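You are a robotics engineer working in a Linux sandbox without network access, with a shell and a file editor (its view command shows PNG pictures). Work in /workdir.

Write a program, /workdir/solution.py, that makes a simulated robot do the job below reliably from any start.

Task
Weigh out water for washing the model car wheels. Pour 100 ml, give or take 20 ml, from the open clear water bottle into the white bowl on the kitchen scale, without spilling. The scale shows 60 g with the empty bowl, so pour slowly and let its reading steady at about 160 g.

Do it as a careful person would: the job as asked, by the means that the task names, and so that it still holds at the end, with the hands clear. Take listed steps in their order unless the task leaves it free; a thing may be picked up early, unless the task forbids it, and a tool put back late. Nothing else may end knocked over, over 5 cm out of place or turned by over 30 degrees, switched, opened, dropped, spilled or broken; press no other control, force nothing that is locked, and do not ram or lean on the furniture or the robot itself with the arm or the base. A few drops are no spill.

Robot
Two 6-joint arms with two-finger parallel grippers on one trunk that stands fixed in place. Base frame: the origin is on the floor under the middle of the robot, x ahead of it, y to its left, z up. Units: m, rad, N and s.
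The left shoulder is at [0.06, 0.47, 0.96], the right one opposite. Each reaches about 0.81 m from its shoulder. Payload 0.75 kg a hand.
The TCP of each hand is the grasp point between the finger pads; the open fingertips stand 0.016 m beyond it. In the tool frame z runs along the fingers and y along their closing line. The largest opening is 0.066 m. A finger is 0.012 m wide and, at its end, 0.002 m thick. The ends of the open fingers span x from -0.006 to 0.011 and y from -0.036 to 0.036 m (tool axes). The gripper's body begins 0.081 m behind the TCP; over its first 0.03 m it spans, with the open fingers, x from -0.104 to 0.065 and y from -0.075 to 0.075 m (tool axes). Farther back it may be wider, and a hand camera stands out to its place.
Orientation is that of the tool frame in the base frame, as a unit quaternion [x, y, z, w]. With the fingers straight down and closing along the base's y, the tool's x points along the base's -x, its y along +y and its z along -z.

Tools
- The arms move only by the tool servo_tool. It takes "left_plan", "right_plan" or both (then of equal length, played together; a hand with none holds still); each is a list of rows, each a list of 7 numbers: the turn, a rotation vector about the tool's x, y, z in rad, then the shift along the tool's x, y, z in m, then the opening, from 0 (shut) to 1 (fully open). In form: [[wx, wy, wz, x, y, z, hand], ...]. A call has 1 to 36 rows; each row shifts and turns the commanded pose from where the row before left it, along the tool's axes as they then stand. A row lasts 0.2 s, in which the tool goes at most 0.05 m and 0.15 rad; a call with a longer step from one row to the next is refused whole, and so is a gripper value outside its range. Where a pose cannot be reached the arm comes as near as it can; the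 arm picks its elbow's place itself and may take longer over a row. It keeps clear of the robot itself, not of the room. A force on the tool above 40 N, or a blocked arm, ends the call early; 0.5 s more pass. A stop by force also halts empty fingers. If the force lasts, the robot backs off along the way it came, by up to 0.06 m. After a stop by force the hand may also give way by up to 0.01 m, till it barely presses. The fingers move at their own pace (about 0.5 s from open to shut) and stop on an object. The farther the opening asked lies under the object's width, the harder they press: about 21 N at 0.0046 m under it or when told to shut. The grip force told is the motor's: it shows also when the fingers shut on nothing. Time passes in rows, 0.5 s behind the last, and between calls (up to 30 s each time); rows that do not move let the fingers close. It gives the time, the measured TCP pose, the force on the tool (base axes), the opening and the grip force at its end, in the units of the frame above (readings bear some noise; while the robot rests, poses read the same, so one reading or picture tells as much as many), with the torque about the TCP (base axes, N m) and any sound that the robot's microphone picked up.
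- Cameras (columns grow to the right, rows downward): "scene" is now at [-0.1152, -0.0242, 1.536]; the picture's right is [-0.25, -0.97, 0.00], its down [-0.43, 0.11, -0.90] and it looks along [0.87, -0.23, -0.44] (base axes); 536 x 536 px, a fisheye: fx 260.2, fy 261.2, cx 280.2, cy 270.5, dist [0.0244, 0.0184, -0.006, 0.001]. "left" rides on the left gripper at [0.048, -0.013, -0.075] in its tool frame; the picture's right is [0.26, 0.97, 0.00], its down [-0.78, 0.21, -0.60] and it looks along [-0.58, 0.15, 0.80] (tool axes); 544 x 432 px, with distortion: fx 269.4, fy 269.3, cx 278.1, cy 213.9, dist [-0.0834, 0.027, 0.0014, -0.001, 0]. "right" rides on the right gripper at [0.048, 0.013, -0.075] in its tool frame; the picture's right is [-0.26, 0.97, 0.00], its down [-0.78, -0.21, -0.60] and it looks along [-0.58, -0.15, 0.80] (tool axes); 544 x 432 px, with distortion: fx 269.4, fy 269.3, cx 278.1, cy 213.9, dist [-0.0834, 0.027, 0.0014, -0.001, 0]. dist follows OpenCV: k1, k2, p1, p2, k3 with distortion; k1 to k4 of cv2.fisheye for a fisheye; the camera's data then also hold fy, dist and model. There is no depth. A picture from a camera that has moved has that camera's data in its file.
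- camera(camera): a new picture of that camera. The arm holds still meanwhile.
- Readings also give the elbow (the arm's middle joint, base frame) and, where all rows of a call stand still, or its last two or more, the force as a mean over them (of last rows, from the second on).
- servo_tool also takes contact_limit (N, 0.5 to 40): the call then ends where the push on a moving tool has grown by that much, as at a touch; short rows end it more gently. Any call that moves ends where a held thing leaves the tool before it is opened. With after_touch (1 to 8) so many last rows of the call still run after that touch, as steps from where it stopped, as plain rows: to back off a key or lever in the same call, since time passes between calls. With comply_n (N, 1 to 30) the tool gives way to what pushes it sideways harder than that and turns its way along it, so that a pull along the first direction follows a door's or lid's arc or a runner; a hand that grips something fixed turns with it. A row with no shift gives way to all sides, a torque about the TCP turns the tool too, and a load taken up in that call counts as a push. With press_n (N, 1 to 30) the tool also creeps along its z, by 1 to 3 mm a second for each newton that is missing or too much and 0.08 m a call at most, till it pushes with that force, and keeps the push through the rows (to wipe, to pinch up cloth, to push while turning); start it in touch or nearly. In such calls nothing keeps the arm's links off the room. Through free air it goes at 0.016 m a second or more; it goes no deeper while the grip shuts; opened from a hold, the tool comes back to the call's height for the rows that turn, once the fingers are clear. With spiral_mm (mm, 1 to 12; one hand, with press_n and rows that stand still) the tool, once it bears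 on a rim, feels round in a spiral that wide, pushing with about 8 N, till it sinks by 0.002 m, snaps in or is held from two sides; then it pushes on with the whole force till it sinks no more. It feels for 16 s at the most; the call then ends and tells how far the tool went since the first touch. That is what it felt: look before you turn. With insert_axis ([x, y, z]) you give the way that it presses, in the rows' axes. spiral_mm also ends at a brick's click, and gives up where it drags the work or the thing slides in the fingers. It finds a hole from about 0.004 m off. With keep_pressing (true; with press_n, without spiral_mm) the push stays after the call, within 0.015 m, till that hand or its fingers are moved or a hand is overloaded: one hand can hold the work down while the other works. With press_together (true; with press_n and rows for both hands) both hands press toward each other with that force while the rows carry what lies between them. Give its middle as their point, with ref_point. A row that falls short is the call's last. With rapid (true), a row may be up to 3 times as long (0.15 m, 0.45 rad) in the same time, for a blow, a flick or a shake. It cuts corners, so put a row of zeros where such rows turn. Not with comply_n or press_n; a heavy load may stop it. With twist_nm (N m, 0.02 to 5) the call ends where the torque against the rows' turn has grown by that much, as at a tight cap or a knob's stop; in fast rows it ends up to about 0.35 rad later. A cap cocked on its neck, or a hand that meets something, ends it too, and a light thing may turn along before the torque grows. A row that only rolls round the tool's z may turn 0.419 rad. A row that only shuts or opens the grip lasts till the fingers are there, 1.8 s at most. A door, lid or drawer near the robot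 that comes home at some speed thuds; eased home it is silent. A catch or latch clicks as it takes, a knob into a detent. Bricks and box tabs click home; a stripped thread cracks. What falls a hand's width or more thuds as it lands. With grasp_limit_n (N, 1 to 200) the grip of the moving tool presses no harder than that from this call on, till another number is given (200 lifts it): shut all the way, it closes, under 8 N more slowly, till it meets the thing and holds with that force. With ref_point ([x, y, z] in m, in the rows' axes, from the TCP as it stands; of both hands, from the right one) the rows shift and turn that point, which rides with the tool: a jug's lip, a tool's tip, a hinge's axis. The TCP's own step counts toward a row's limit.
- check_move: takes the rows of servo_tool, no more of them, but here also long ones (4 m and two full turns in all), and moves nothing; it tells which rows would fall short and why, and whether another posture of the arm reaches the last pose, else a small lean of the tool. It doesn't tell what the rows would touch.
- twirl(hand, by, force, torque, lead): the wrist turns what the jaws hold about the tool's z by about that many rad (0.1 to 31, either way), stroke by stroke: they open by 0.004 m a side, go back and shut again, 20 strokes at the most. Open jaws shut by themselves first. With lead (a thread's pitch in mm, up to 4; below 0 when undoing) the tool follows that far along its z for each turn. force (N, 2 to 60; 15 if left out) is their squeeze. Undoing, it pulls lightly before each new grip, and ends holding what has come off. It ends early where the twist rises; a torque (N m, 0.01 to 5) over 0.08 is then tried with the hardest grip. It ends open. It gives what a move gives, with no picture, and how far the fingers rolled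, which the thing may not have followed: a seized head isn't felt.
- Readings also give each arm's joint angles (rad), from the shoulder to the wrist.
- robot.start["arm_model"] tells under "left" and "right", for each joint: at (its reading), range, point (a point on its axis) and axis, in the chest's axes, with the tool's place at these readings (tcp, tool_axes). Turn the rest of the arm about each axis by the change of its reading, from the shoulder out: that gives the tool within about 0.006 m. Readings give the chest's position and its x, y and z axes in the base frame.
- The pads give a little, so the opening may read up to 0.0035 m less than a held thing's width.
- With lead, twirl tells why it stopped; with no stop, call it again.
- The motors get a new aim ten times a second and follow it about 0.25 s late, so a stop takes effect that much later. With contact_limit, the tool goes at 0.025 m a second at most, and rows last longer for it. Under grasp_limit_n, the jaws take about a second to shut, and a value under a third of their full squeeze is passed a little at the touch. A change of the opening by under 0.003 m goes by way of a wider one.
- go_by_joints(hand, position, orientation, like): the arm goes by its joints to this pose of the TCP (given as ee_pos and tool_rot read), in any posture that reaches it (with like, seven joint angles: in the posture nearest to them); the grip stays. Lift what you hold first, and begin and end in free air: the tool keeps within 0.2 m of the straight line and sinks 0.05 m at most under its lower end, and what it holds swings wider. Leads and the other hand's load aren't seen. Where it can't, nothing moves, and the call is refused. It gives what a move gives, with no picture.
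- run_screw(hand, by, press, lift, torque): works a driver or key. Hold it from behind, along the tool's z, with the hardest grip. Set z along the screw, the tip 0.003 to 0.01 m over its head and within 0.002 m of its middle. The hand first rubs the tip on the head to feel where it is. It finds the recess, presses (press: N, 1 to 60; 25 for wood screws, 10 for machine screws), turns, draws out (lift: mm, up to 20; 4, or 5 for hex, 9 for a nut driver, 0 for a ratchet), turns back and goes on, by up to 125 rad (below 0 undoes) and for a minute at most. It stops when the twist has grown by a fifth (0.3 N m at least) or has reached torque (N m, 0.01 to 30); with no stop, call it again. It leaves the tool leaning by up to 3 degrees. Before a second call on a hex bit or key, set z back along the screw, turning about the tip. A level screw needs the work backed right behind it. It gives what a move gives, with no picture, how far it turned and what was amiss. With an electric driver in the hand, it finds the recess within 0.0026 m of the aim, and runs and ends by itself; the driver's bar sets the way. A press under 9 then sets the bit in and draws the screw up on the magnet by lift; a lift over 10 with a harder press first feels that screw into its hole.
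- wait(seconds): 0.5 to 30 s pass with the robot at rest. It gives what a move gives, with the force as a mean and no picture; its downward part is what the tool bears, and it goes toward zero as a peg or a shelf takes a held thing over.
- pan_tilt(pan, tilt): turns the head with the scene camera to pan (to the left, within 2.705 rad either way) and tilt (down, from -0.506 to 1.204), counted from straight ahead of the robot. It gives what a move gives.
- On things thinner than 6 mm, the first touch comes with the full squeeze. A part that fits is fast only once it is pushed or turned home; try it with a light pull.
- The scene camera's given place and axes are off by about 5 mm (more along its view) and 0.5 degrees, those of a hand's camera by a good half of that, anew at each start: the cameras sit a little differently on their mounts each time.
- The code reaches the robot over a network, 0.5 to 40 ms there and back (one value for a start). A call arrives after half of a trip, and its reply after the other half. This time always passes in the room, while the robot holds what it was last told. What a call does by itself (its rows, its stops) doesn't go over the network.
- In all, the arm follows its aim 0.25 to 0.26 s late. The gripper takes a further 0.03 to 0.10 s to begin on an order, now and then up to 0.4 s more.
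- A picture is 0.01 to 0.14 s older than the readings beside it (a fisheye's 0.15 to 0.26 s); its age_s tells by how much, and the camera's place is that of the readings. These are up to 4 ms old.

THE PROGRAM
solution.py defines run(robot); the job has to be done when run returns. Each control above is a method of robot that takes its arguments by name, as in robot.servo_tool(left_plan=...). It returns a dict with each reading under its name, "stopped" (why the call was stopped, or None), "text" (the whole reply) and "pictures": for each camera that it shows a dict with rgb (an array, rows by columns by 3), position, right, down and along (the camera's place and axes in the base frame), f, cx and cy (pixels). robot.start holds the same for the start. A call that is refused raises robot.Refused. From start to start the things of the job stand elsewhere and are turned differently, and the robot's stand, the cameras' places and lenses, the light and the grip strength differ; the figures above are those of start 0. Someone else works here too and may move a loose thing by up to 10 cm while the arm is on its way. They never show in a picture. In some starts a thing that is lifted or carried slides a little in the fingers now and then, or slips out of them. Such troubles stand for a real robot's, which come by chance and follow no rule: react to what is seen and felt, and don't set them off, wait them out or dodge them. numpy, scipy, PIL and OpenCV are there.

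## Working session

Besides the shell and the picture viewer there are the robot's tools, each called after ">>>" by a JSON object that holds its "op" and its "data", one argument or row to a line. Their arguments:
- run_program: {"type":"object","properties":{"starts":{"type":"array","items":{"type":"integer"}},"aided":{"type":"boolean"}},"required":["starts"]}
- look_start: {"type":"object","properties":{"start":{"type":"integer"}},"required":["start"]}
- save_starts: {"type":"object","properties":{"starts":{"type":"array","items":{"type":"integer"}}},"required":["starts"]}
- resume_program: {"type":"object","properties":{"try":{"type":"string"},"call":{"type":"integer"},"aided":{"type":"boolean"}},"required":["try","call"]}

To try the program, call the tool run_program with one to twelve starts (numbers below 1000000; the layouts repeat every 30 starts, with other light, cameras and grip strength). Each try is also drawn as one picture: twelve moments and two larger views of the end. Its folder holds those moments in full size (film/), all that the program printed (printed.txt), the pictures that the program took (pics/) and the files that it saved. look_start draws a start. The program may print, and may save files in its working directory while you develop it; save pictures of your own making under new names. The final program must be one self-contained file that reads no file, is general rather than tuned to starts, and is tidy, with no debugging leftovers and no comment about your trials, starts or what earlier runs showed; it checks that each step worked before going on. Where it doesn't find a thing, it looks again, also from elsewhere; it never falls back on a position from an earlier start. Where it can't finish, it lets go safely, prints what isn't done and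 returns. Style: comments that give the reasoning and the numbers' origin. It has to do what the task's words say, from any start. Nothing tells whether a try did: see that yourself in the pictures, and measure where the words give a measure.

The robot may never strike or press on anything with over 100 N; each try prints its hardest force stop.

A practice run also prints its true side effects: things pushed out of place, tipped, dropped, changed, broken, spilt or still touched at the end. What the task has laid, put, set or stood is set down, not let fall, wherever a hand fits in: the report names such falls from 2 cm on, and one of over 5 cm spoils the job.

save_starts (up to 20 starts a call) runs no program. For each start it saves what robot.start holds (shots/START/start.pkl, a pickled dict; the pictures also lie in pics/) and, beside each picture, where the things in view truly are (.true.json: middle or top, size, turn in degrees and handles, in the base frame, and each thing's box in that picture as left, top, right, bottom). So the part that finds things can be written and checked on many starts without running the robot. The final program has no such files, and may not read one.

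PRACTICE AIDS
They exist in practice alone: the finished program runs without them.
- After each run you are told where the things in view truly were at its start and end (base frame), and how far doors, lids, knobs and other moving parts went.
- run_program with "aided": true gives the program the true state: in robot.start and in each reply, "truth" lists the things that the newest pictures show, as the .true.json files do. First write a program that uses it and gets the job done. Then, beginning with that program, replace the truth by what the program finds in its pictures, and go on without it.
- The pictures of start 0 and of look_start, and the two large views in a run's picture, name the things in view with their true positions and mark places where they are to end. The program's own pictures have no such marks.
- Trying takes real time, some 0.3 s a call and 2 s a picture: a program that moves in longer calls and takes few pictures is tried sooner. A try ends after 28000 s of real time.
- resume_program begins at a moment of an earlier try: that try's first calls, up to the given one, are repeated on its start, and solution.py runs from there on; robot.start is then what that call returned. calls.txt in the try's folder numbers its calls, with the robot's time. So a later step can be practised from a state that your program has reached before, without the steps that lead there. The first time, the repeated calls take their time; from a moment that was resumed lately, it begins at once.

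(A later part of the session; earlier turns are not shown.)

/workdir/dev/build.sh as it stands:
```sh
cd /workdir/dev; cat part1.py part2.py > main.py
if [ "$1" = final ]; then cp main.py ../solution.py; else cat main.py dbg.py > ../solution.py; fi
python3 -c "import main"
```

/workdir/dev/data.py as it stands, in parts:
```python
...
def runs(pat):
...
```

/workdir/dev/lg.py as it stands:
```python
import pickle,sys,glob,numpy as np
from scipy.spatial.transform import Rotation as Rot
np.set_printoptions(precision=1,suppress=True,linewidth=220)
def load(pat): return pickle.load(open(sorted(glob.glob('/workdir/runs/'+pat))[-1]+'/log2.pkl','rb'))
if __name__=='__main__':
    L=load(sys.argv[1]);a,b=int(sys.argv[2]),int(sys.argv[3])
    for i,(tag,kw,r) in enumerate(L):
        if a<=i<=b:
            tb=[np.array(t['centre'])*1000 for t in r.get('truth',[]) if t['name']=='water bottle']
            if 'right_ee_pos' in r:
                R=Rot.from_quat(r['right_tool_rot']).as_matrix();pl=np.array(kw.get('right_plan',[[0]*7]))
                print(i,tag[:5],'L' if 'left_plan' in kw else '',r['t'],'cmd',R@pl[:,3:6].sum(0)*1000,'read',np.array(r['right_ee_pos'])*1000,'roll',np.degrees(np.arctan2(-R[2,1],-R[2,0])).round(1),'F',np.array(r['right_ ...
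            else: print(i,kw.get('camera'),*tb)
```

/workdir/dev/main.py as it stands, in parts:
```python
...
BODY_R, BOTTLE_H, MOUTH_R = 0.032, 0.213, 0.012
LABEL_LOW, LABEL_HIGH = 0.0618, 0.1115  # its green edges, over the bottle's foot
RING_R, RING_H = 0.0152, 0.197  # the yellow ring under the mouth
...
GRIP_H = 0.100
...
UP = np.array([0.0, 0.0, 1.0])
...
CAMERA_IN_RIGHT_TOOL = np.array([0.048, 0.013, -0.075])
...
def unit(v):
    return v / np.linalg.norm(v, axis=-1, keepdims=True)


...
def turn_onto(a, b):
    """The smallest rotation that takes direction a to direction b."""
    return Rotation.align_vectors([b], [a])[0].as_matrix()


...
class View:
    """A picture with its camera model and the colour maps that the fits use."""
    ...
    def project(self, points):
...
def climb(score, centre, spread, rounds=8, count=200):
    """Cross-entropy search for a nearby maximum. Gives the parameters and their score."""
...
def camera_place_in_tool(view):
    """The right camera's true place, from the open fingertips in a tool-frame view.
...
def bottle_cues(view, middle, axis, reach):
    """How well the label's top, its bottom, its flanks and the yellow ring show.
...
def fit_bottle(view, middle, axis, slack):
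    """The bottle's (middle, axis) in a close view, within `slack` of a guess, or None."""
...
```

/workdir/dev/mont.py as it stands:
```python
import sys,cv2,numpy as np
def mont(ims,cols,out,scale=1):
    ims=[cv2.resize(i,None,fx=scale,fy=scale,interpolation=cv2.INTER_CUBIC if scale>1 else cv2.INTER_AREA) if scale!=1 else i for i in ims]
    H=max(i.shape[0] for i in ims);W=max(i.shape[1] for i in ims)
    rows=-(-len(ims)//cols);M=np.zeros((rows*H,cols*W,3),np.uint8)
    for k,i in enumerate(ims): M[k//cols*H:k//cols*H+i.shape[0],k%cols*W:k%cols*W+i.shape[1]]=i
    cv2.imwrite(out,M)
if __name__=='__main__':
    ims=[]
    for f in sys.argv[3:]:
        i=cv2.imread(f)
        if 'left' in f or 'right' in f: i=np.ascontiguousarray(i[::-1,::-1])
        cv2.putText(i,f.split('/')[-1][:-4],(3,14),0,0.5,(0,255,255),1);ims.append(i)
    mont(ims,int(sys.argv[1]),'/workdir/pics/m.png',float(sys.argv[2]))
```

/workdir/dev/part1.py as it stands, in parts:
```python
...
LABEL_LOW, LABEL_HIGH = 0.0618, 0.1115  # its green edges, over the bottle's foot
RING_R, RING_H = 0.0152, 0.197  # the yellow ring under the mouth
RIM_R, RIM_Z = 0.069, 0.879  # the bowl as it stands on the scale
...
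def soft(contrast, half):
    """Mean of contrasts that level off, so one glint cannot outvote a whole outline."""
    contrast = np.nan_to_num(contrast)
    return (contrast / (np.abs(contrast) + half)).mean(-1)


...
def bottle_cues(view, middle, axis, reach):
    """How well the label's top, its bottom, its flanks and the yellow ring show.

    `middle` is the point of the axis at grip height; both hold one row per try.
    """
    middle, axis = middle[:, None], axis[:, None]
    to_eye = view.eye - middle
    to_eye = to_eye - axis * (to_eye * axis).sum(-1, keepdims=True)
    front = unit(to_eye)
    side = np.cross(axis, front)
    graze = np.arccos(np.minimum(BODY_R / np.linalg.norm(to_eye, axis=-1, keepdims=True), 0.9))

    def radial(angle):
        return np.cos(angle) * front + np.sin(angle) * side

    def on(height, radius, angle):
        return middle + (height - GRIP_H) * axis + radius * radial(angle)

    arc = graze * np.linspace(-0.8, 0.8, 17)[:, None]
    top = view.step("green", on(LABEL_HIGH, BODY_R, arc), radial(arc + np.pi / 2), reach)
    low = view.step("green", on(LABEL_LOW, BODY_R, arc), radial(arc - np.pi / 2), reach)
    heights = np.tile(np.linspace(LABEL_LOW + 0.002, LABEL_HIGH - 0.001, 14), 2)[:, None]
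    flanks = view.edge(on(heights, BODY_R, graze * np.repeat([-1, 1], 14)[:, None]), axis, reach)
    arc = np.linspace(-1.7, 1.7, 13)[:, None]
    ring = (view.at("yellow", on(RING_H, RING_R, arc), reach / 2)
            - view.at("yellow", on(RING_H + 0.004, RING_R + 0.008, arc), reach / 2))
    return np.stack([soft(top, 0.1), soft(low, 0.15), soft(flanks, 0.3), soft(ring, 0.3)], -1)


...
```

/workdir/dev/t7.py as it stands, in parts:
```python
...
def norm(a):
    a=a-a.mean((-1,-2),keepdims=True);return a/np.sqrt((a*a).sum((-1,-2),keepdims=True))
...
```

```bash
cd /workdir/runs; for d in 010_*; do echo == $d; cut -c1-420 $d/printed.txt; done
```

```text
== 010_start0
  6 t=  8.0 get_ready [-0.4  2.8 -2.7]
  7 t=  8.0 find_things [ 637.9 -105.3  900. ] true [ 638. -106.  906.] bowl [617.7  83.  879. ]
 27 t= 25.4 approach True heading 32.0 err [ 0.7  0.4 -0.7] offset [-3.2  3.3 -7.2] true [ 638. -106.  906.]
 36 t= 32.6 steady_grams 60
 44 t= 38.1 carry [ 1.8 -0.2 -1.7] [ 0.3 -2.6] open 0.0592 mid [ 637.3 -105.3  938.5] true [ 635. -104.  939.] F [ -0.1   1.  -11.3]
    48 fit [ 4.5 -0.1 -2. ] -> (array([15.6,  0.1, -2.8]), array([ 0.2, -3.3])) true [652. -73. 933.]
 52 t= 44.2 carry [15.5  0.1 -2.8] [ 0.1 -3.3] open 0.0592 mid [669.7 -41.8 940.8] true [668. -42. 941.] F [-20.3 -15.7   2.1]
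 55 t= 45.8 steady_grams 60
 58 t= 49.6 mouth_miss 54.0 None true miss [-2.7  0.7 -6.1]
 59 t= 49.6 mouth_miss 54.0 None true miss [-2.7  0.7 -6.1]
 67 t= 53.6 mouth_miss 66.0 None true miss [-2.4  0.6 -5.6]
 75 t= 56.9 mouth_miss 78.0 [ 13.5 -10.7 -10.2] true miss [-2.6  0.5 -5.8]
 83 t= 60.4 mouth_miss 81.0 [11.3 -9.3 -9.4] true miss [-2.8  0.2 -6.7]
 91 t= 63.6 mouth_miss 84.0 [ 13.7 -10.3 -10.9] true miss [-2.9  0.5 -6.1]
 99 t= 66.8 mouth_miss 87.0 [ 14.2 -10.5 -12. ] true miss [-2.9  0.7 -6.1]
107 t= 70.0 mouth_miss 87.0 [ 13.5 -10.1 -12. ] true miss [-3.2  0.7 -6.2]
115 t= 73.3 mouth_miss 88.0 [ 12.3  -9.  -10.8] true miss [-2.2  0.7 -5.9]
123 t= 76.5 mouth_miss 88.0 [ 9.6 -7.7 -9.7] true miss [-2.9  0.5 -5.9]
131 t= 79.7 mouth_miss 89.0 [ 6.6 -6.1 -8.5] true miss [-2.9  0.5 -6.6]
139 t= 82.8 mouth_miss 89.0 [ 7.3 -6.6 -8.5] true miss [-3.   0.3 -6.4]
147 t= 86.1 mouth_miss 90.0 [ 7.9 -6.5 -9. ] true miss [-2.8  0.9 -5.9]
151 t= 89.7 pour_up_to -0.3:60 -0.3:60 -0.0:60 0.0:60 53.9:60 57.0:60 59.9:60 63.2:60 66.1:60 69.4:60 72.2:60 75.2:60 78.1:60 79.1:60 79.7:60 80.2:60 81.1:60 81.9:60 82.5:60 83.1:60 84.0:60 84.7:60 85.4:60 86.0:62 86.7:69 86.9:80 86.9:86 86.9:91 86.9:96 87.0:99 87.0:102 87.0:104 88.0:106 88.0:111 88.2:116 88.2:120 88.2:123 88.7:126 89.0:132 89.0:137 89.0:141 89.0:144 89.0:147 89.0:148 89.0:150 89.0:150 89.5:151 89.8:
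154 t= 91.3 steady_grams 159
167 t=102.2 carry [15.5  0.1 -2.8] [ 0.1 -3.3] open 0.0591 mid [670.3 -37.9 937.3] true [669. -38. 937.] F [ 16.1  11.6 -10.6]
175 t=108.1 carry [15.5  0.1 -2.8] [ 0.2 -3.3] open 0.0591 mid [ 639.6 -105.4  942.9] true [ 638. -104.  944.] F [ 17.5  11.2 -10.8]
179 t=111.6 carry [15.5  0.1 -2.8] [ 0.2 -3.3] open 0.0591 mid [ 640.  -109.4  905.7] true [ 639. -108.  907.] F [-13.2  -9.2   5.9]
182 t=117.8 put_back [ 639. -108.  906.]
188 t=123.1 steady_grams 159
scale 159
== 010_start201
  6 t=  7.9 get_ready [ 5.6  3.2 -4.8]
  7 t=  7.9 find_things [663.4 -85.7 900. ] true [666. -82. 906.] bowl [547.2  10.5 879. ]
    10 fit [ 15.4  -0.3 179.1] -> (array([ 22.4,  10.4, 202.5]), array([ 3.4, -4.1])) true [666. -82. 906.]
    13 fit [ -2.4   0.2 110.7] -> (array([-7.3, -2.1, 99.1]), array([-0.3,  5.2])) true [666. -82. 906.]
MOVED 20 soldering station heat dial [0.755, -0.15, 0.887] [0.759, -0.147, 0.887]
MOVED 20 soldering station [0.791, -0.157, 0.84] [0.794, -0.155, 0.84]
MOVED 20 soldering iron cord [0.699, -0.246, 0.808] [0.702, -0.243, 0.808]
MOVED 20 soldering station cord [0.793, 0.034, 0.827] [0.796, 0.035, 0.827]
 21 t= 22.5 approach True heading 56.0 err [ 2.5  2.5 -1.4] offset [  1.2  24.7 -20.9] true [667. -81. 906.]
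    23 fit [0. 0. 0.] -> (array([-4.8, -0.3,  8. ]), array([1.1, 1.2])) true [666. -81. 907.]
 30 t= 30.2 steady_grams 60
    34 fit [-4.7 -0.4  7.8] -> (array([15. , -1.1,  7.4]), array([0.9, 0.7])) true [665. -77. 907.]
 34 t= 33.2 carry Slipped()
 38 t= 38.8 let_go [663. -77. 906.]
 43 t= 46.0 find_things [659.9 -81.2 900. ] true [663. -77. 906.] bowl [547.1  10.4 879. ]
    46 fit [ 16.5  -0.2 177.8] -> (array([ 23.4,  10.6, 202.2]), array([ 3.4, -3.7])) true [663. -77. 906.]
    49 fit [ -0.4   2.1 114.5] -> (array([ -4.6,   0.3, 102.3]), array([0. , 5.2])) true [663. -77. 906.]
    51 fit [-1.   1.8 60.1] -> (array([-2.7,  0.7, 59.2]), array([-0.3,  3.4])) true [663. -77. 906.]
 57 t= 61.0 approach True heading 57.0 err [ 2.6  2.5 -1.3] offset [  1.5  25.7 -20.3] true [663. -77. 906.]
    59 fit [0. 0. 0.] -> None true [663. -76. 907.]
    59 fit [0. 0. 0.] -> None true [663. -76. 907.]
    67 fit [-3.2  0.1  1. ] -> None true [661. -77. 907.]
    67 fit [-3.2  0.1  1. ] -> None true [661. -77. 907.]
    69 fit [-3.2  0.1  1. ] -> (array([-7.9, -1. ,  7.4]), array([ 0.6, -0.7])) true [661. -77. 942.]
    71 fit [-7.9 -1.   7.4] -> None true [658. -80. 941.]
 71 t= 75.0 carry [-7.9 -1.1  7.4] [ 0.6 -0.7] open 0.0583 mid [657.9 -93.9 954.4] true [658. -80. 941.] F [ 25.6  12.6 -13.6]
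    73 fit [-7.9 -1.1  7.4] -> None true [649. -87. 942.]
    73 fit [-7.9 -1.1  7.4] -> None true [649. -87. 942.]
    75 fit [-7.9 -1.1  7.4] -> (array([-3.2,  0.1,  1.1]), array([0.2, 1.7])) true [635. -86. 939.]
 81 t= 83.2 carry [-3.4 -0.1  1.2] [0.  1.6] open 0.0583 mid [ 602.9 -113.   955.2] true [608. -98. 943.] F [ 17.5  12.4 -13. ]
 84 t= 84.8 steady_grams 60
    86 fit [-3.4 -0.1  1.2] -> (array([-7.4, -1.1,  6.4]), array([ 0.6, -0.4])) true [604. -92. 941.]
 87 t= 88.8 mouth_miss 55.0 None true miss [  0.2   9.1 -21.3]
 88 t= 88.8 mouth_miss 55.0 None true miss [  0.2   9.1 -20.3]
 96 t= 92.8 mouth_miss 67.0 None true miss [  0.6   8.  -19.8]
104 t= 96.3 mouth_miss 78.0 [ 33.4  -6.9 -26.7] true miss [  1.    8.1 -18.8]
112 t= 99.7 mouth_miss 81.0 [ 33.3  -6.5 -26.3] true miss [  0.8   8.  -19.1]
120 t=103.0 mouth_miss 84.0 [ 31.1  -5.2 -25.4] true miss [  0.8   7.5 -18.7]
128 t=106.4 mouth_miss 87.0 [ 30.5  -4.6 -25.2] true miss [  1.1   7.6 -18.6]
136 t=109.8 mouth_miss 87.0 [ 29.7  -4.6 -25.3] true miss [  1.1   7.6 -18.6]
144 t=113.1 mouth_miss 88.0 [ 30.7  -4.8 -25.1] true miss [  1.2   7.5 -18.5]
152 t=116.5 mouth_miss 89.0 [ 32.   -5.4 -25.6] true miss [  0.5   7.8 -18.4]
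160 t=119.8 mouth_miss 90.0 [ 31.4  -5.1 -25.5] true miss [  1.    7.5 -17.9]
168 t=123.1 mouth_miss 90.0 [ 30.4  -4.6 -25.1] true miss [  1.1   7.6 -18.4]
176 t=126.5 mouth_miss 91.0 [ 27.5  -3.3 -23.9] true miss [  1.    7.8 -17.7]
178 t=129.3 pour_up_to -0.1:60 -0.1:60 -0.1:60 -0.2:60 54.5:60 57.5:60 60.5:60 63.7:60 66.6:60 69.3:60 72.4:60 75.7:60 78.5:60 79.0:60 79.8:60 80.5:60 81.4:60 82.3:60 83.0:60 83.8:60 84.0:60 85.1:60 85.9:60 86.3:60 87.1:66 87.3:78 87.3:84 87.3:88 87.3:92 87.4:95 88.1:99 88.4:103 88.4:108 88.4:114 88.4:117 88.4:120 88.8:122 89.0:126 89.8:130 89.8:136 89.8:141 89.8:145 89.8:148 89.8:151 89.8:152 89.8:153 89.8:154 90.4:
181 t=131.1 steady_grams 157
    184 fit [-7.4 -1.1  6.4] -> (array([-3.3, -0.1,  1.1]), array([0. , 1.7])) true [ 607. -100.  956.]
188 t=138.8 carry [-3.3 -0.1  1.1] [0.  1.6] open 0.0581 mid [ 601.3 -113.4  952. ] true [606. -98. 940.] F [-12.3 -10.3   5.5]
    196 fit [-3.3  0.1  1. ] -> None true [658. -80. 942.]
    196 fit [-3.3  0.1  1. ] -> None true [658. -80. 942.]
    198 fit [-3.3  0.1  1. ] -> None true [669. -76. 946.]
    198 fit [-3.3  0.1  1. ] -> None true [669. -76. 946.]
198 t=146.9 carry [-3.3  0.1  1. ] [0.1 1.7] open 0.0581 mid [664.6 -95.1 954.3] true [669. -76. 946.] F [-22.9  -9.3   5.1]
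202 t=150.4 carry [-3.3  0.1  1. ] [-0.1  1.6] open 0.0581 mid [667.1 -97.5 918.9] true [671. -79. 911.] F [-11.   -4.2   5.7]
205 t=155.7 put_back [671. -77. 906.]
210 t=160.7 steady_grams 157
scale 157
== 010_start202
  6 t=  8.0 get_ready [  2.7  -1.7 -10.6]
  7 t=  8.0 find_things [ 626.  -165.6  900. ] true [ 623. -169.  906.] bowl [586.5  55.5 879. ]
    10 fit [ 16.6  -2.2 179.7] -> (array([ 30.2, -65.8, 169.1]), array([-4.7,  0.7])) true [ 623. -169.  906.]
    13 fit [ -1.1  -3.5 108.3] -> (array([ -4.5,   3.2, 114.2]), array([-1.2, -0.3])) true [ 623. -169.  906.]
MOVED 26 white-spoked wheel [1.027, -0.203, 0.804] [1.059, -0.171, 0.804]
MOVED 26 white-spoked wheel [1.059, -0.171, 0.804] [1.056, -0.231, 0.804]
MOVED 27 white-spoked wheel [1.056, -0.231, 0.804] [1.027, -0.203, 0.804]
MOVED 27 white-spoked wheel [1.027, -0.203, 0.804] [1.059, -0.171, 0.804]
MOVED 27 white-spoked wheel [1.059, -0.171, 0.804] [1.056, -0.231, 0.804]
 27 t= 25.4 approach True heading 28.0 err [-5.4 -4.2  7.8] offset [ 22.3 -62.7  -6.8] true [ 623. -169.  906.]
MOVED 28 white-spoked wheel [1.056, -0.231, 0.804] [1.027, -0.203, 0.804]
MOVED 28 white-spoked wheel [1.027, -0.203, 0.804] [1.059, -0.171, 0.804]
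MOVED 28 white-spoked wheel [1.059, -0.171, 0.804] [1.056, -0.231, 0.804]
MOVED 29 white-spoked wheel [1.056, -0.231, 0.804] [1.027, -0.203, 0.804]
MOVED 29 white-spoked wheel [1.027, -0.203, 0.804] [1.059, -0.171, 0.804]
MOVED 29 white-spoked wheel [1.059, -0.171, 0.804] [1.056, -0.231, 0.804]
MOVED 30 white-spoked wheel [1.056, -0.231, 0.804] [1.027, -0.203, 0.804]
MOVED 30 white-spoked wheel [1.027, -0.203, 0.804] [1.059, -0.171, 0.804]
MOVED 30 white-spoked wheel [1.059, -0.171, 0.804] [1.056, -0.231, 0.804]
MOVED 31 white-spoked wheel [1.056, -0.231, 0.804] [1.027, -0.203, 0.804]
MOVED 31 white-spoked wheel [1.027, -0.203, 0.804] [1.059, -0.171, 0.804]
MOVED 31 white-spoked wheel [1.059, -0.171, 0.804] [1.056, -0.231, 0.804]
 36 t= 32.8 steady_grams 60
 42 t= 37.1 carry [-0.5 -0.2  0.9] [-1.6 -1.5] open 0.0588 mid [ 619.  -145.4  936.7] true [ 624. -171.  940.] F [  8.3   4.2 -12.1]
 50 t= 43.2 carry [-0.4 -0.2  0.8] [-1.6 -1.4] open 0.0588 mid [626.1 -72.7 938.9] true [ 633. -102.  948.] F [-13.7 -10.8   3.7]
 53 t= 44.9 steady_grams 60
 56 t= 48.7 mouth_miss 54.0 None true miss [  9.6 -21.9   2.6]
 57 t= 48.7 mouth_miss 54.0 None true miss [  9.6 -21.9   2.6]
 65 t= 53.2 mouth_miss 66.0 None true miss [  9.9 -22.1   2.1]
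 73 t= 56.6 mouth_miss 78.0 [ 37.7 -31.4  -9.6] true miss [ 10.2 -21.8   1.8]
 81 t= 60.0 mouth_miss 81.0 [ 32.8 -28.8  -6.1] true miss [ 10.4 -22.    2.6]
 89 t= 63.3 mouth_miss 84.0 [ 33.4 -28.8  -7.5] true miss [ 10.5 -21.8   2.3]
 97 t= 66.6 mouth_miss 87.0 [ 36.6 -30.7  -9.8] true miss [  9.5 -22.    2.2]
105 t= 69.9 mouth_miss 87.0 [ 34.4 -29.6  -8.7] true miss [ 10.4 -22.2   2.1]
113 t= 73.3 mouth_miss 87.0 [ 34.8 -29.6  -9.1] true miss [ 10.4 -22.2   2.4]
121 t= 76.6 mouth_miss 88.0 [ 34.8 -29.2  -8.8] true miss [ 10.3 -22.2   2.7]
129 t= 80.0 mouth_miss 89.0 [ 35.2 -29.1  -9.3] true miss [ 10.2 -22.    2.1]
137 t= 83.4 mouth_miss 89.0 [ 34.7 -28.8  -9.1] true miss [  9.3 -21.9   2.4]
145 t= 86.7 mouth_miss 90.0 [ 34.3 -28.6  -9.1] true miss [  9.5 -22.1   2.8]
151 t= 91.3 pour_up_to 0.9:60 0.9:60 0.2:60 0.2:60 54.2:60 57.0:60 60.2:60 63.3:60 66.4:60 69.4:60 72.1:60 75.3:60 78.5:60 79.0:60 80.0:60 80.5:60 81.3:60 81.6:60 82.6:60 83.0:60 84.0:60 84.4:60 85.5:60 86.0:64 86.9:74 86.9:84 86.9:90 86.9:95 86.9:99 86.9:102 86.9:105 87.0:107 87.5:109 88.2:113 88.2:120 88.2:124 88.2:127 88.8:131 88.9:136 88.9:140 88.9:143 88.9:147 88.9:149 88.9:152 88.9:154 88.9:155 88.9:155 89.5:15
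154 t= 92.9 steady_grams 166
159 t= 98.8 carry [-0.4 -0.2  0.7] [-1.6 -1.4] open 0.0586 mid [627.3 -70.6 936.1] true [ 634. -100.  945.] F [ 3.7  1.9 -2.6]
167 t=105.2 carry [-0.5 -0.3  0.8] [-1.5 -1.5] open 0.0586 mid [ 619.  -143.6  938.4] true [ 624. -169.  941.] F [ 15.7  10.1 -11.2]
MOVED 169 white-spoked wheel [1.056, -0.231, 0.804] [1.027, -0.203, 0.804]
MOVED 170 white-spoked wheel [1.027, -0.203, 0.804] [1.056, -0.231, 0.804]
171 t=108.6 carry [-0.5 -0.2  0.8] [-1.6 -1.4] open 0.0586 mid [ 619.1 -146.7  903.8] true [ 624. -172.  907.] F [-12.4  -6.4   7.9]
174 t=114.0 put_back [ 624. -173.  906.]
178 t=117.2 steady_grams 166
scale 166
== 010_start203
  6 t=  8.0 get_ready [-0.3  0.4 -3.5]
  7 t=  8.0 find_things [662.1 -94.3 900. ] true [ 644. -107.  906.] bowl [599.1  63.  879. ]
    10 fit [ 17.3  -0.7 179.9] -> (array([ 15.7, -21.8, 154.2]), array([-2.3, -1.5])) true [ 644. -107.  906.]
MOVED 20 white-spoked wheel [1.027, -0.203, 0.804] [1.056, -0.231, 0.804]
 23 t= 22.9 approach True heading 32.0 err [-2.9 -1.2  2.3] offset [-10.6 -32.4  -2.4] true [ 648. -105.  907.]
 32 t= 30.3 steady_grams 60
 38 t= 35.0 carry [-3.3  0.4  1.9] [-0.2 -1.6] open 0.0584 mid [662.8 -85.2 936.6] true [ 648. -104.  939.] F [ 16.4  11.1 -13.3]
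 50 t= 42.8 carry [-3.3  0.3  1.9] [-0.2 -1.6] open 0.0583 mid [647.7 -62.9 941.5] true [633. -82. 945.] F [-7.1 -4.6  3.6]
 53 t= 44.4 steady_grams 60
 56 t= 48.2 mouth_miss 54.0 [ 24.4 -20.   -6.6] true miss [ 1.7 -3.3 -1.4]
 57 t= 48.2 mouth_miss 54.0 [ 23.5 -19.5  -6.4] true miss [ 1.7 -3.3 -1.4]
 65 t= 52.5 mouth_miss 67.0 [ 22.8 -17.8  -7.5] true miss [ 1.2 -4.1 -2. ]
 73 t= 56.0 mouth_miss 79.0 [ 18.8 -14.6  -8. ] true miss [ 1.9 -4.3 -1. ]
 81 t= 59.2 mouth_miss 81.0 [ 20.9 -15.4  -9.5] true miss [ 1.  -3.4 -1.8]
 89 t= 62.6 mouth_miss 84.0 [ 21.1 -15.6 -10.7] true miss [ 1.6 -3.4 -1.2]
 97 t= 65.8 mouth_miss 87.0 [ 20.4 -14.8 -10.6] true miss [ 1.7 -4.  -1. ]
105 t= 69.0 mouth_miss 87.0 [ 18.  -13.6  -9.4] true miss [ 1.9 -4.2 -1.5]
113 t= 72.3 mouth_miss 88.0 [ 19.6 -14.5 -10.5] true miss [ 1.9 -4.2 -0.8]
121 t= 75.6 mouth_miss 88.0 [ 19.8 -14.5 -10.4] true miss [ 1.7 -4.3 -1.6]
129 t= 78.8 mouth_miss 90.0 [ 20.1 -14.8 -11.4] true miss [ 1.7 -4.3 -1.2]
137 t= 82.0 mouth_miss 90.0 [ 18.4 -13.9 -10.4] true miss [ 0.8 -4.3 -0.9]
141 t= 85.7 pour_up_to 0.5:60 0.5:60 0.2:60 0.2:60 54.3:60 57.3:60 60.8:60 63.3:60 66.5:60 69.4:60 72.6:60 75.8:60 78.8:60 79.1:60 80.1:60 80.8:60 81.4:60 82.1:60 82.9:60 83.6:60 84.3:60 85.1:60 85.9:60 86.8:64 86.8:75 86.8:81 86.9:86 86.9:90 86.9:93 87.1:96 87.6:100 88.1:104 88.1:109 88.1:114 88.1:118 88.1:121 88.4:123 88.7:127 89.1:131 89.7:135 89.6:141 89.7:146 89.7:149 89.7:153 89.7:156 89.7:159
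144 t= 87.4 steady_grams 155
149 t= 93.1 carry [-3.3  0.3  1.9] [-0.2 -1.6] open 0.0584 mid [648.4 -64.5 935.8] true [634. -83. 940.] F [ 8.   6.3 -5.6]
157 t= 98.8 carry [-0.4  0.2  0.6] [-0.1 -3. ] open 0.0585 mid [665.  -87.5 939.1] true [ 650. -107.  941.] F [  1.2  -0.2 -12.4]
163 t=103.7 carry [-0.3  0.3  0.5] [-0.1 -2.9] open 0.0585 mid [664.2 -84.  904.1] true [ 649. -103.  907.] F [-16.4 -10.2   5.4]
166 t=109.2 put_back [ 649. -103.  906.]
171 t=113.8 steady_grams 155
scale 155
```

```bash
cd /workdir/dev; ls ../runs/010_start201/pics | grep png | head -50 | tr '\n' ' '; python3 - <<'E'
import json
for t in json.load(open('/workdir/shots/21/pics/000_scene.true.json')):
    if 'station' in t['name'] or 'iron' in t['name']: print(t)
E
cd ../runs/010_start201/pics; python3 /workdir/dev/mont.py 3 0.9 $(ls *_right.png | sed -n '3p;4p;6p;8p;9p') $(ls *_left.png | sed -n '2p;10p;14p;22p')
```

```text
000_left.png 000_right.png 000_scene.png 007_right.png 008_scene.png 011_right.png 012_scene.png 014_right.png 016_right.png 019_right.png 021_right.png 023_right.png 026_right.png 029_left.png 030_left.png 031_left.png 034_left.png 036_right.png 038_right.png 039_right.png 049_scene.png 052_right.png 053_scene.png 055_right.png 057_right.png 060_right.png 062_right.png 064_right.png 067_right.png 070_left.png 071_left.png 074_right.png 076_right.png 079_right.png 081_right.png 083_right.png 086_right.png 088_right.png 090_right.png 092_right.png 093_left.png 096_left.png 098_right.png 099_left.png 100_left.png 103_left.png 105_left.png 107_left.png 109_left.png 111_left.png Traceback (most recent call last):
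  File "<stdin>", line 3, in <module>
TypeError: string indices must be integers, not 'str'
```

View /workdir/pics/m.png

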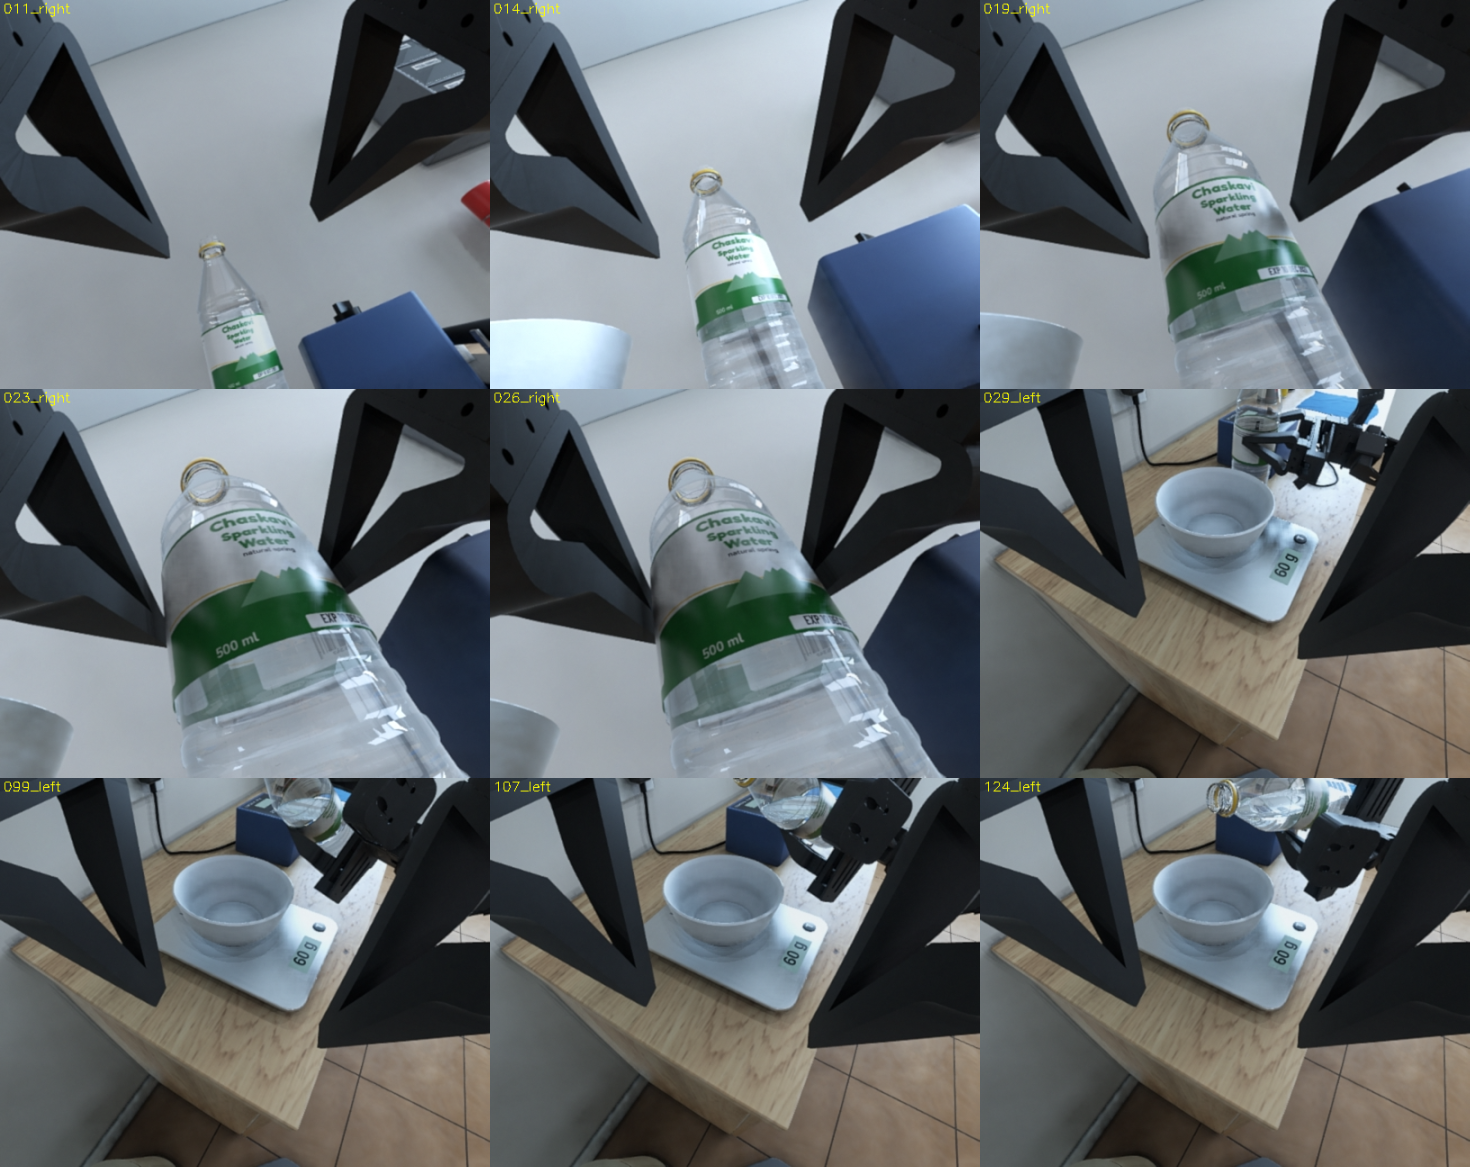

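```bash
cd /workdir/dev; python3 - <<'E'
import json,numpy as np,glob
np.set_printoptions(precision=0,suppress=True,linewidth=200)
from lg import load
L=load('010*201')
seen={}
for tag,kw,r in L:
    for t in r.get('truth',[]): seen.setdefault(t['name'],t)
for n in seen:
    if 'solder' in n: print({k:v for k,v in seen[n].items() if k in('name','centre','size','yaw','top')})
U=np.array([1,-1])/2**.5;V=np.array([1,1])/2**.5
for i in range(30):
    T={}
    for f in glob.glob(f'../shots/{i}/pics/*.true.json'):
        d=json.load(open(f));d=d if isinstance(d,list) else [v for v in d.values() if isinstance(v,list)][0]
        for t in d: T[t['name']]=t
    B=np.array(T['water bottle']['centre'][:2]);W=np.array(T['wash bowl']['centre'][:2]) if 'wash bowl' in T else None
    if W is None: print(i,list(T));continue
    S=np.array(T['soldering station']['centre'][:2])-W if 'soldering station' in T else None
    print(i,'bottle uv',np.array([(B-W)@U,(B-W)@V])*1000,'radial',np.degrees(np.arctan2(B[1]+.47,B[0]-.06)).round(),'station uv',None if S is None else np.array([S@U,S@V])*1000)
E
```

```text
{'name': 'soldering iron cord', 'centre': [0.699, -0.246, 0.808]}
{'name': 'soldering station heat dial', 'centre': [0.755, -0.15, 0.887]}
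{'name': 'soldering station', 'centre': [0.791, -0.157, 0.84], 'size': [0.17, 0.17, 0.08], 'yaw': -45.0}
{'name': 'soldering iron', 'centre': [0.832, -0.193, 0.834], 'size': [0.021, 0.174, 0.021], 'yaw': -45.0}
{'name': 'soldering station cord', 'centre': [0.793, 0.034, 0.827]}
{'name': 'soldering station plug', 'centre': [0.811, 0.09, 0.94], 'size': [0.036, 0.04, 0.043], 'yaw': -45.0}
0 bottle uv [ 146.4 -119.5] radial 32.0 station uv None
1 bottle uv [145.7 -58. ] radial 32.0 station uv None
2 bottle uv [ 199.4 -120.2] radial 27.0 station uv None
3 bottle uv [159.8 -96.2] radial 26.0 station uv None
4 bottle uv [ 144.2 -116. ] radial 30.0 station uv None
5 bottle uv [ 145.7 -130.1] radial 31.0 station uv None
6 bottle uv [ 162.6 -113.1] radial 29.0 station uv None
7 bottle uv [143.5 -81.3] radial 28.0 station uv None
8 bottle uv [ 163.3 -116.7] radial 30.0 station uv None
9 bottle uv [156.3 -38.9] radial 32.0 station uv None
10 bottle uv [191.6 -95.5] radial 27.0 station uv None
11 bottle uv [140. -24.] radial 33.0 station uv None
12 bottle uv [145.7 -53.7] radial 32.0 station uv None
13 bottle uv [ 142.8 -130.1] radial 31.0 station uv None
14 bottle uv [129.4 -54.4] radial 33.0 station uv None
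15 bottle uv [ 170.4 -130.8] radial 29.0 station uv None
16 bottle uv [ 147.8 -122.3] radial 31.0 station uv None
17 bottle uv [149.2 -79.9] radial 32.0 station uv None
18 bottle uv [147.1 -89.1] radial 33.0 station uv None
19 bottle uv [ 142.8 -113.1] radial 32.0 station uv None
20 bottle uv [147.8 -60.1] radial 31.0 station uv None
21 bottle uv [148.5  17. ] radial 33.0 station uv None
22 bottle uv [ 180.3 -125.2] radial 28.0 station uv None
23 bottle uv [151.3 -66.5] radial 32.0 station uv None
24 bottle uv [ 179.6 -108.9] radial 29.0 station uv None
25 bottle uv [ 144.2 -101.8] radial 31.0 station uv None
26 bottle uv [ 139.3 -105.4] radial 33.0 station uv None
27 bottle uv [ 144.2 -137.2] radial 30.0 station uv None
28 bottle uv [ 157.  -131.5] radial 30.0 station uv None
29 bottle uv [149.9 -59.4] radial 32.0 station uv None
```

```bash
cd /workdir/dev; cat > data2.py <<'E'
from main import *
from lg import load
import glob,os,pickle
np.set_printoptions(precision=1,suppress=True,linewidth=200)
def pics(pat):
    d=sorted(glob.glob('/workdir/runs/'+pat))[-1];L=load(pat)
    F={c:sorted(glob.glob(f'{d}/pics/*_{c}.png')) for c in('left','right','scene')};k={c:0 for c in F};out=[];last=None;T={}
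    for i,(tag,kw,r) in enumerate(L):
        if 'right_ee_pos' in r: last=r
        for t in r.get('truth',[]): T[t['name']]=t
        for c,p in r.get('pictures',{}).items():
            if k[c]>=len(F[c]): continue
            out.append(dict(i=i,cam=c,file=F[c][k[c]],meta=p,r=last,T=dict(T)));k[c]+=1
    return out
def view(p): return View(dict(p['meta'],rgb=np.ascontiguousarray(cv2.imread(p['file'])[...,::-1])))
def pose(r,h): return np.array(r[h+'_ee_pos']),Rotation.from_quat(r[h+'_tool_rot']).as_matrix()
def toolview(p,eye=CAMERA_IN_RIGHT_TOOL):
    v=view(p);t,R=pose(p['r'],'right');v.axes=R.T@v.axes;v.eye=eye.copy();return v
def draw(v,m,a,col=(0,0,255),im=None):
    im=v.picture['rgb'][...,::-1].copy() if im is None else im
    F=turn_onto(UP,a);an=np.linspace(0,6.28,60);rad=np.c_[np.cos(an),np.sin(an),0*an]@F.T
    for h,r in((LABEL_LOW,BODY_R),(LABEL_HIGH,BODY_R),(RING_H,RING_R)):
        for q in v.project(m+(h-GRIP_H)*a+r*rad): cv2.circle(im,tuple(int(k) for k in np.clip(q,-99,9999)),1,col,-1)
    return im
E
cat > t16.py <<'E'
from data2 import *
from mont import mont
for s in ('0','201','202','203'):
    P=[p for p in pics('010*start'+s) if p['cam']=='right']
    print(s,[(lambda e:None if e is None else (e-CAMERA_IN_RIGHT_TOOL)*1000)(camera_place_in_tool(toolview(p))) for p in P[:4]])
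P=[p for p in pics('010*201') if p['cam']=='right'];eye=camera_place_in_tool(toolview(P[1]));ims=[]
frame=turn_onto(UP,np.array([-1.,0,0]));ax=lambda x:unit(np.column_stack([x[:, 3:], np.ones(len(x))]) @ frame.T)
for p in P:
    if p['i'] in (23,59,69,75):
        v=toolview(p,eye);im=None
        for g,col in (([-3.2,0.1,1],(0,255,0)),([-7.9,-1,7.4],(0,0,255))):
            x,q=climb(lambda x:bottle_cues(v,x[:,:3],ax(x),1.5).sum(1),np.r_[np.array(g)/1000,0,0],[0.001]*3+[0.02]*2,12)
            print(p['i'],x[:3]*1000,np.degrees(ax(x[None])[0,1:]),bottle_cues(v,x[None,:3],ax(x[None]),1.5)*100,q);im=draw(v,x[:3],ax(x[None])[0],col,im)
        ims.append(np.ascontiguousarray(im[::-1,::-1]))
mont(ims,2,'/workdir/pics/m.png',1.3)
E
python3 t16.py
```

```text
0 [array([-0.4,  2.8, -2.6]), array([-0.4,  2.9, -2.7]), array([-0.3,  2.6, -2.8]), array([-0.3,  2.7, -2.8])]
201 [array([ 5.5,  3.2, -4.9]), array([ 5.5,  3.2, -4.8]), array([ 5.6,  3.3, -4.6]), array([ 5.8,  3.2, -4.7])]
202 [array([  2.6,  -1.7, -10.4]), array([  2.9,  -1.4, -10.6]), array([  2.8,  -1.4, -10.3]), array([  2.8,  -1.3, -10.2])]
203 [array([-0.4,  0.4, -3. ]), array([-0.4,  0. , -3.7]), array([-0.7,  0.1, -3.4]), array([-0.5,  0. , -3.4])]
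23 [-1.5  0.4  2.5] [0.6 2.7] [[21.8 46.4 50.8 33.1]] 1.5200624
23 [-5.3 -0.6  8.2] [1.  0.9] [[16.5 51.6 46.  39. ]] 1.5305547
59 [-3.3  0.   0.9] [-0.3  2.6] [[21.1 48.9 50.9 31.2]] 1.5199168
59 [-8.4 -1.2  7.5] [0.5 0.2] [[11.6 53.8 49.1 36.8]] 1.5133685
69 [-3.1  0.   0.9] [-0.2  1.6] [[16.6 47.4 52.1 33.9]] 1.4989161
69 [-8.  -1.1  7.4] [ 0.4 -0.8] [[12.4 54.2 48.6 38.6]] 1.5387435
75 [-3.2  0.2  1.1] [0.  1.7] [[18.2 46.4 54.1 34.5]] 1.531893
75 [-7.2 -1.   6.5] [ 0.4 -0.3] [[11.8 51.4 50.3 37.5]] 1.5101913
```

View /workdir/pics/m.png

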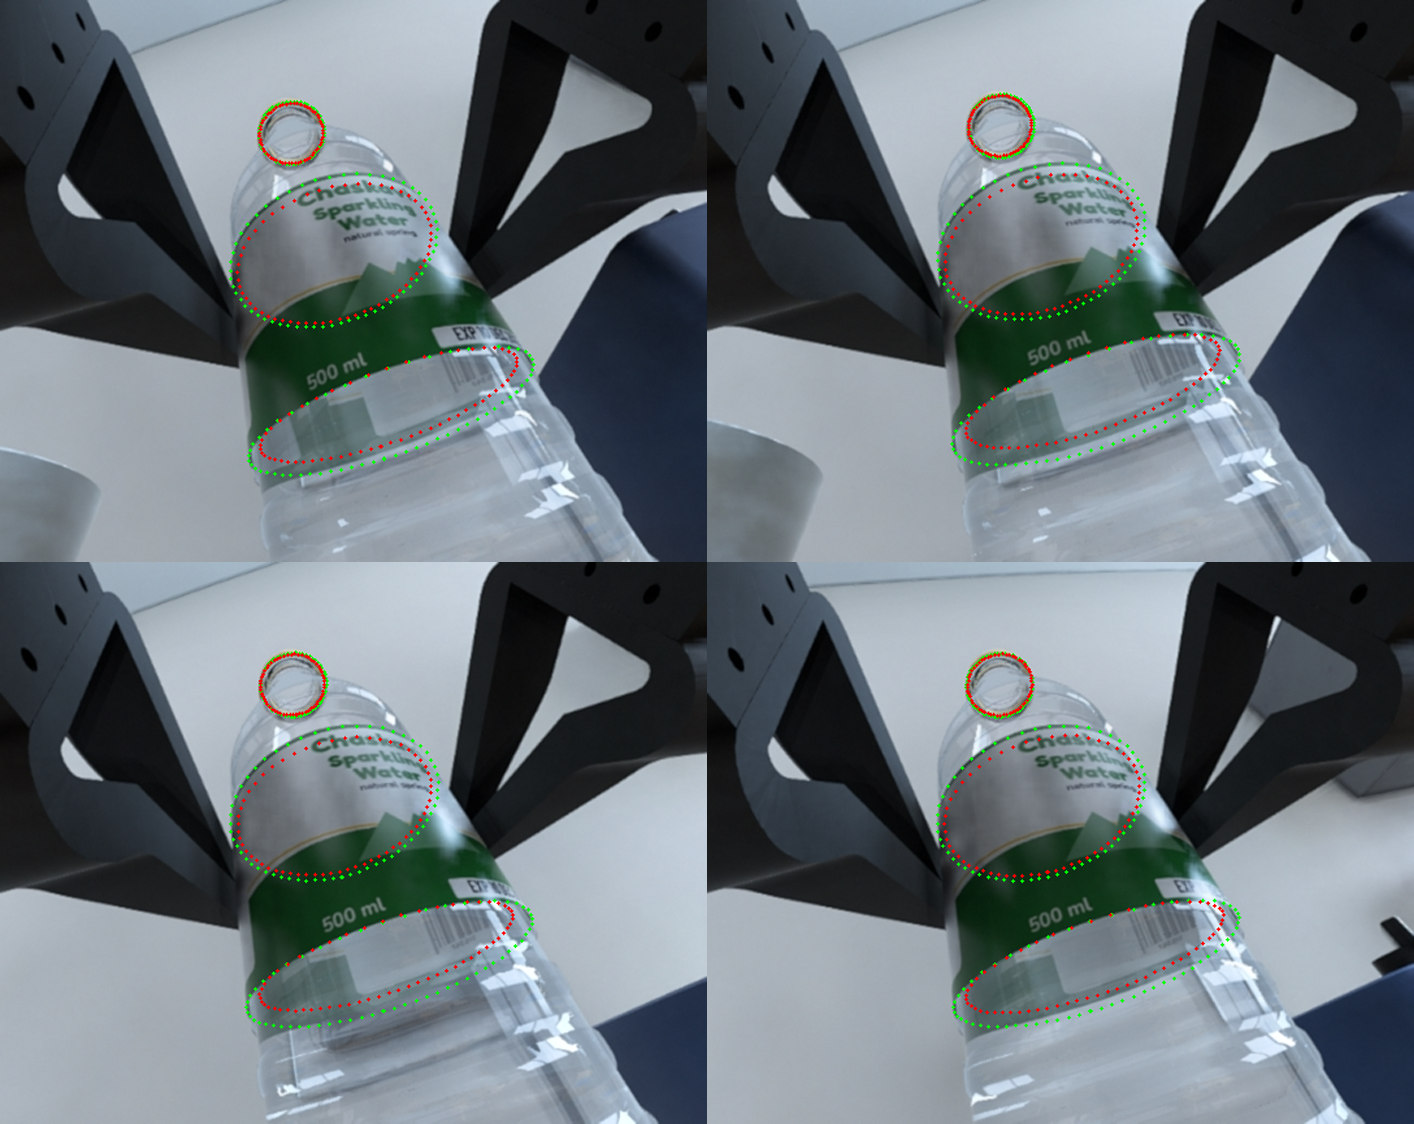

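```bash
cd /workdir/dev; cat > t17.py <<'E'
from data2 import *
import main,data
# collect (view, good pose) pairs
S=[]
for n,P,L in data.runs('007_*'):
    def tv(p,r):
        v=View(p);t,R=pose(r,'right');v.axes=R.T@v.axes;v.eye=CAMERA_IN_RIGHT_TOOL.copy();return v
    st=L[0][1];eye=camera_place_in_tool(tv(st['pictures']['right'],st))
    for tag,p,r,T in [p for p in P if p[0]=='right'][1:3]:
        v=tv(p,r);v.eye=eye;t,R=pose(r,'right');B=np.array(T['water bottle']['centre']);B[2]=0.9
        f=fit_bottle(v,R.T@(B-t),R.T@UP,0.045);S.append((n,v,f))
for s,idx,g in (('0',(27,29,44),[0,0,0]),('201',(17,19,59,69,75),[-3,0,1]),('202',(22,24,29,42),[0,0,0]),('203',(17,19,25,38),[-3,0,1])):
    P=[p for p in pics('010*start'+s) if p['cam']=='right'];eye=camera_place_in_tool(toolview(P[1]))
    for p in P[4:9]+P[14:15]+P[20:21]:
        v=toolview(p,eye);held=p['r']['right_opening']<0.062
        f=fit_bottle(v,np.array([0,0,0.0 if held else 0.02]),np.array([-1.,0,0]),0.03)
        if s=='201' and held and f and f[0][2]>0.005: f=(np.array([-0.003,0,0.001]),np.array([-1,0,0.03]))
        if f: S.append((s+':'+str(p['i']),v,f))
for n,v,f in S: v.blurred={}
pickle.dump([(n,v.picture,v.eye,v.axes,f) for n,v,f in S],open('set.pkl','wb'));print(len(S))
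E
python3 t17.py; cat > t18.py <<'E'
from data2 import *
import main
S=[]
for n,p,e,a,f in pickle.load(open('set.pkl','rb')):
    v=View(p);v.eye,v.axes=e,a;S.append((n,v,f))
frame=turn_onto(UP,np.array([-1.,0,0]));ax=lambda x:unit(np.column_stack([x[:, 3:], np.ones(len(x))]) @ frame.T)
def x0(f): a=frame.T@f[1];return np.r_[f[0],a[:2]/a[2]]
if __name__=='__main__':
  for rr,rh,lo,hi in ((.0152,.197,.0618,.1115),(.0145,.197,.0618,.1115),(.014,.197,.0618,.1115),(.0135,.197,.0618,.1115),(.0145,.195,.0618,.1115),(.0145,.199,.0618,.1115),(.0145,.197,.0618,.1105),(.0145,.197,.0618,.1125)):
    main.RING_R,main.RING_H,main.LABEL_LOW,main.LABEL_HIGH=rr,rh,lo,hi;C=[];X=[]
    for n,v,f in S:
        x,q=climb(lambda x:bottle_cues(v,x[:,:3],ax(x),1.5).sum(1),x0(f),[0.001]*3+[0.02]*2,8);C.append(bottle_cues(v,x[None,:3],ax(x[None]),1.5)[0]);X.append(x)
    C=np.array(C)*100;X=np.array(X);near=X[:,2]<0.04
    print(rr,rh,lo,hi,'far',C[~near].mean(0),C[~near].sum(1).mean().round(1),'near',C[near].mean(0),C[near].sum(1).mean().round(1),'pitch',np.degrees(ax(X)[~near,2].mean()).round(2),np.degrees(ax(X)[near,2].mean()).round(2))
E
python3 t18.py
```

```text
51
0.0152 0.197 0.0618 0.1115 far [40.7 46.  53.8 45.1] 185.7 near [37.  43.5 60.8 44.3] 185.6 pitch -0.79 0.32
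0.0145 0.197 0.0618 0.1115 far [40.9 46.1 53.6 45.2] 185.8 near [37.1 43.8 61.  44.8] 186.6 pitch -1.25 -0.18
0.014 0.197 0.0618 0.1115 far [41.  46.2 53.4 44.9] 185.5 near [37.3 44.2 60.6 43.9] 186.0 pitch -1.62 -0.53
0.0135 0.197 0.0618 0.1115 far [41.  46.2 53.1 44.8] 185.1 near [37.1 44.6 60.2 42.9] 184.8 pitch -1.95 -0.92
0.0145 0.195 0.0618 0.1115 far [40.9 46.  53.  45.2] 185.0 near [37.4 44.1 60.3 45. ] 186.9 pitch -2.22 -0.76
0.0145 0.199 0.0618 0.1115 far [40.5 45.9 54.  45. ] 185.5 near [36.9 43.5 60.9 44.1] 185.4 pitch -0.37 0.41
0.0145 0.197 0.0618 0.1105 far [40.7 45.6 54.  45.1] 185.4 near [36.6 41.9 60.6 42.9] 182.0 pitch -0.47 0.14
0.0145 0.197 0.0618 0.1125 far [39.7 45.5 49.6 44.9] 179.7 near [36.7 44.3 56.7 44.8] 182.6 pitch -2.06 -0.62
```

```bash
cd /workdir/dev; sed -i 's/RING_R, RING_H = 0.0152, 0.197/RING_R, RING_H = 0.0145, 0.198/' part1.py; sh build.sh; cat > t19.py <<'E'
from t18 import *
import inspect,sys
src=inspect.getsource(main.bottle_cues)
def variant(**k):
    s=src
    for a,b in k['r']: assert a in s;s=s.replace(a,b)
    ns=dict(vars(main));exec(s,ns);return ns['bottle_cues']
V={'base':[], 'top.04':[("soft(top, 0.1)","soft(top, 0.04)")],'top.02':[("soft(top, 0.1)","soft(top, 0.02)")],
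 'top.04 fl.15':[("soft(top, 0.1)","soft(top, 0.04)"),("soft(flanks, 0.3)","soft(flanks, 0.15)")],
 'top.04 fl.6':[("soft(top, 0.1)","soft(top, 0.04)"),("soft(flanks, 0.3)","soft(flanks, 0.6)")],
 'top.03 low.06':[("soft(top, 0.1)","soft(top, 0.03)"),("soft(low, 0.15)","soft(low, 0.06)")],
}
rng=np.random.default_rng(0)
for name,r in V.items():
    cues=variant(r=r);M=[];C=[]
    for n,v,f in S[::2]+[s for s in S[1::2] if s[0].startswith('201')]:
        sc=lambda reach:(lambda x:cues(v,x[:,:3],ax(x),reach).sum(1))
        x,q=climb(sc(1.5),x0(f),[0.001]*3+[0.02]*2,8);worst=0;C.append(cues(v,x[None,:3],ax(x[None]),1.5)[0])
        for d in ([-5,-1,6],[-9,0,10],[5,0,-5],[8,0,0],[-8,0,0],[0,0,7]):
            y,p=climb(sc(1.5),x+np.r_[np.array(d)/1000,0,0],[0.0015]*3+[0.04]*2,7)
            if np.linalg.norm(y[:3]-x[:3])>0.003: worst=max(worst,p)
        M.append((round(float(q-worst),2),n))
    print(name,sorted(M)[:6],np.min(C,0)*100,np.mean(C,0)*100)
E
python3 t19.py
```

```text
base [(0.04, '201:23'), (0.26, '202:42'), (0.27, '124'), (0.3, '128'), (0.34, '201:17'), (0.37, '201:15')] [23.5 14.5 41.  36.2] [39.2 45.3 56.6 44.7]
top.04 [(0.07, '201:23'), (0.13, '121'), (0.13, '126'), (0.3, '202:42'), (0.31, '201:17'), (0.32, '124')] [40.  14.4 40.8 36.7] [57.4 45.4 56.6 44.7]
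top.02 [(0.06, '201:23'), (0.07, '124'), (0.16, '121'), (0.18, '201:51'), (0.26, '0:57'), (0.27, '122')] [52.9 14.7 41.  36. ] [69.3 45.5 56.8 44.7]
top.04 fl.15 [(0.08, '201:23'), (0.2, '128'), (0.27, '202:42'), (0.31, '201:15'), (0.34, '131'), (0.39, '0:57')] [40.5 14.2 55.  37.3] [57.5 45.5 70.5 44.8]
top.04 fl.6 [(0.09, '121'), (0.1, '201:23'), (0.2, '203:15'), (0.29, '202:42'), (0.34, '128'), (0.37, '0:57')] [39.8 14.4 27.6 36.5] [57.4 45.5 41.3 44.7]
top.03 low.06 [(0.13, '201:23'), (0.3, '202:42'), (0.38, '201:17'), (0.41, '130'), (0.44, '202:21'), (0.46, '0:57')] [44.4 21.4 40.9 35.3] [62.6 63.  56.7 44.7]
```

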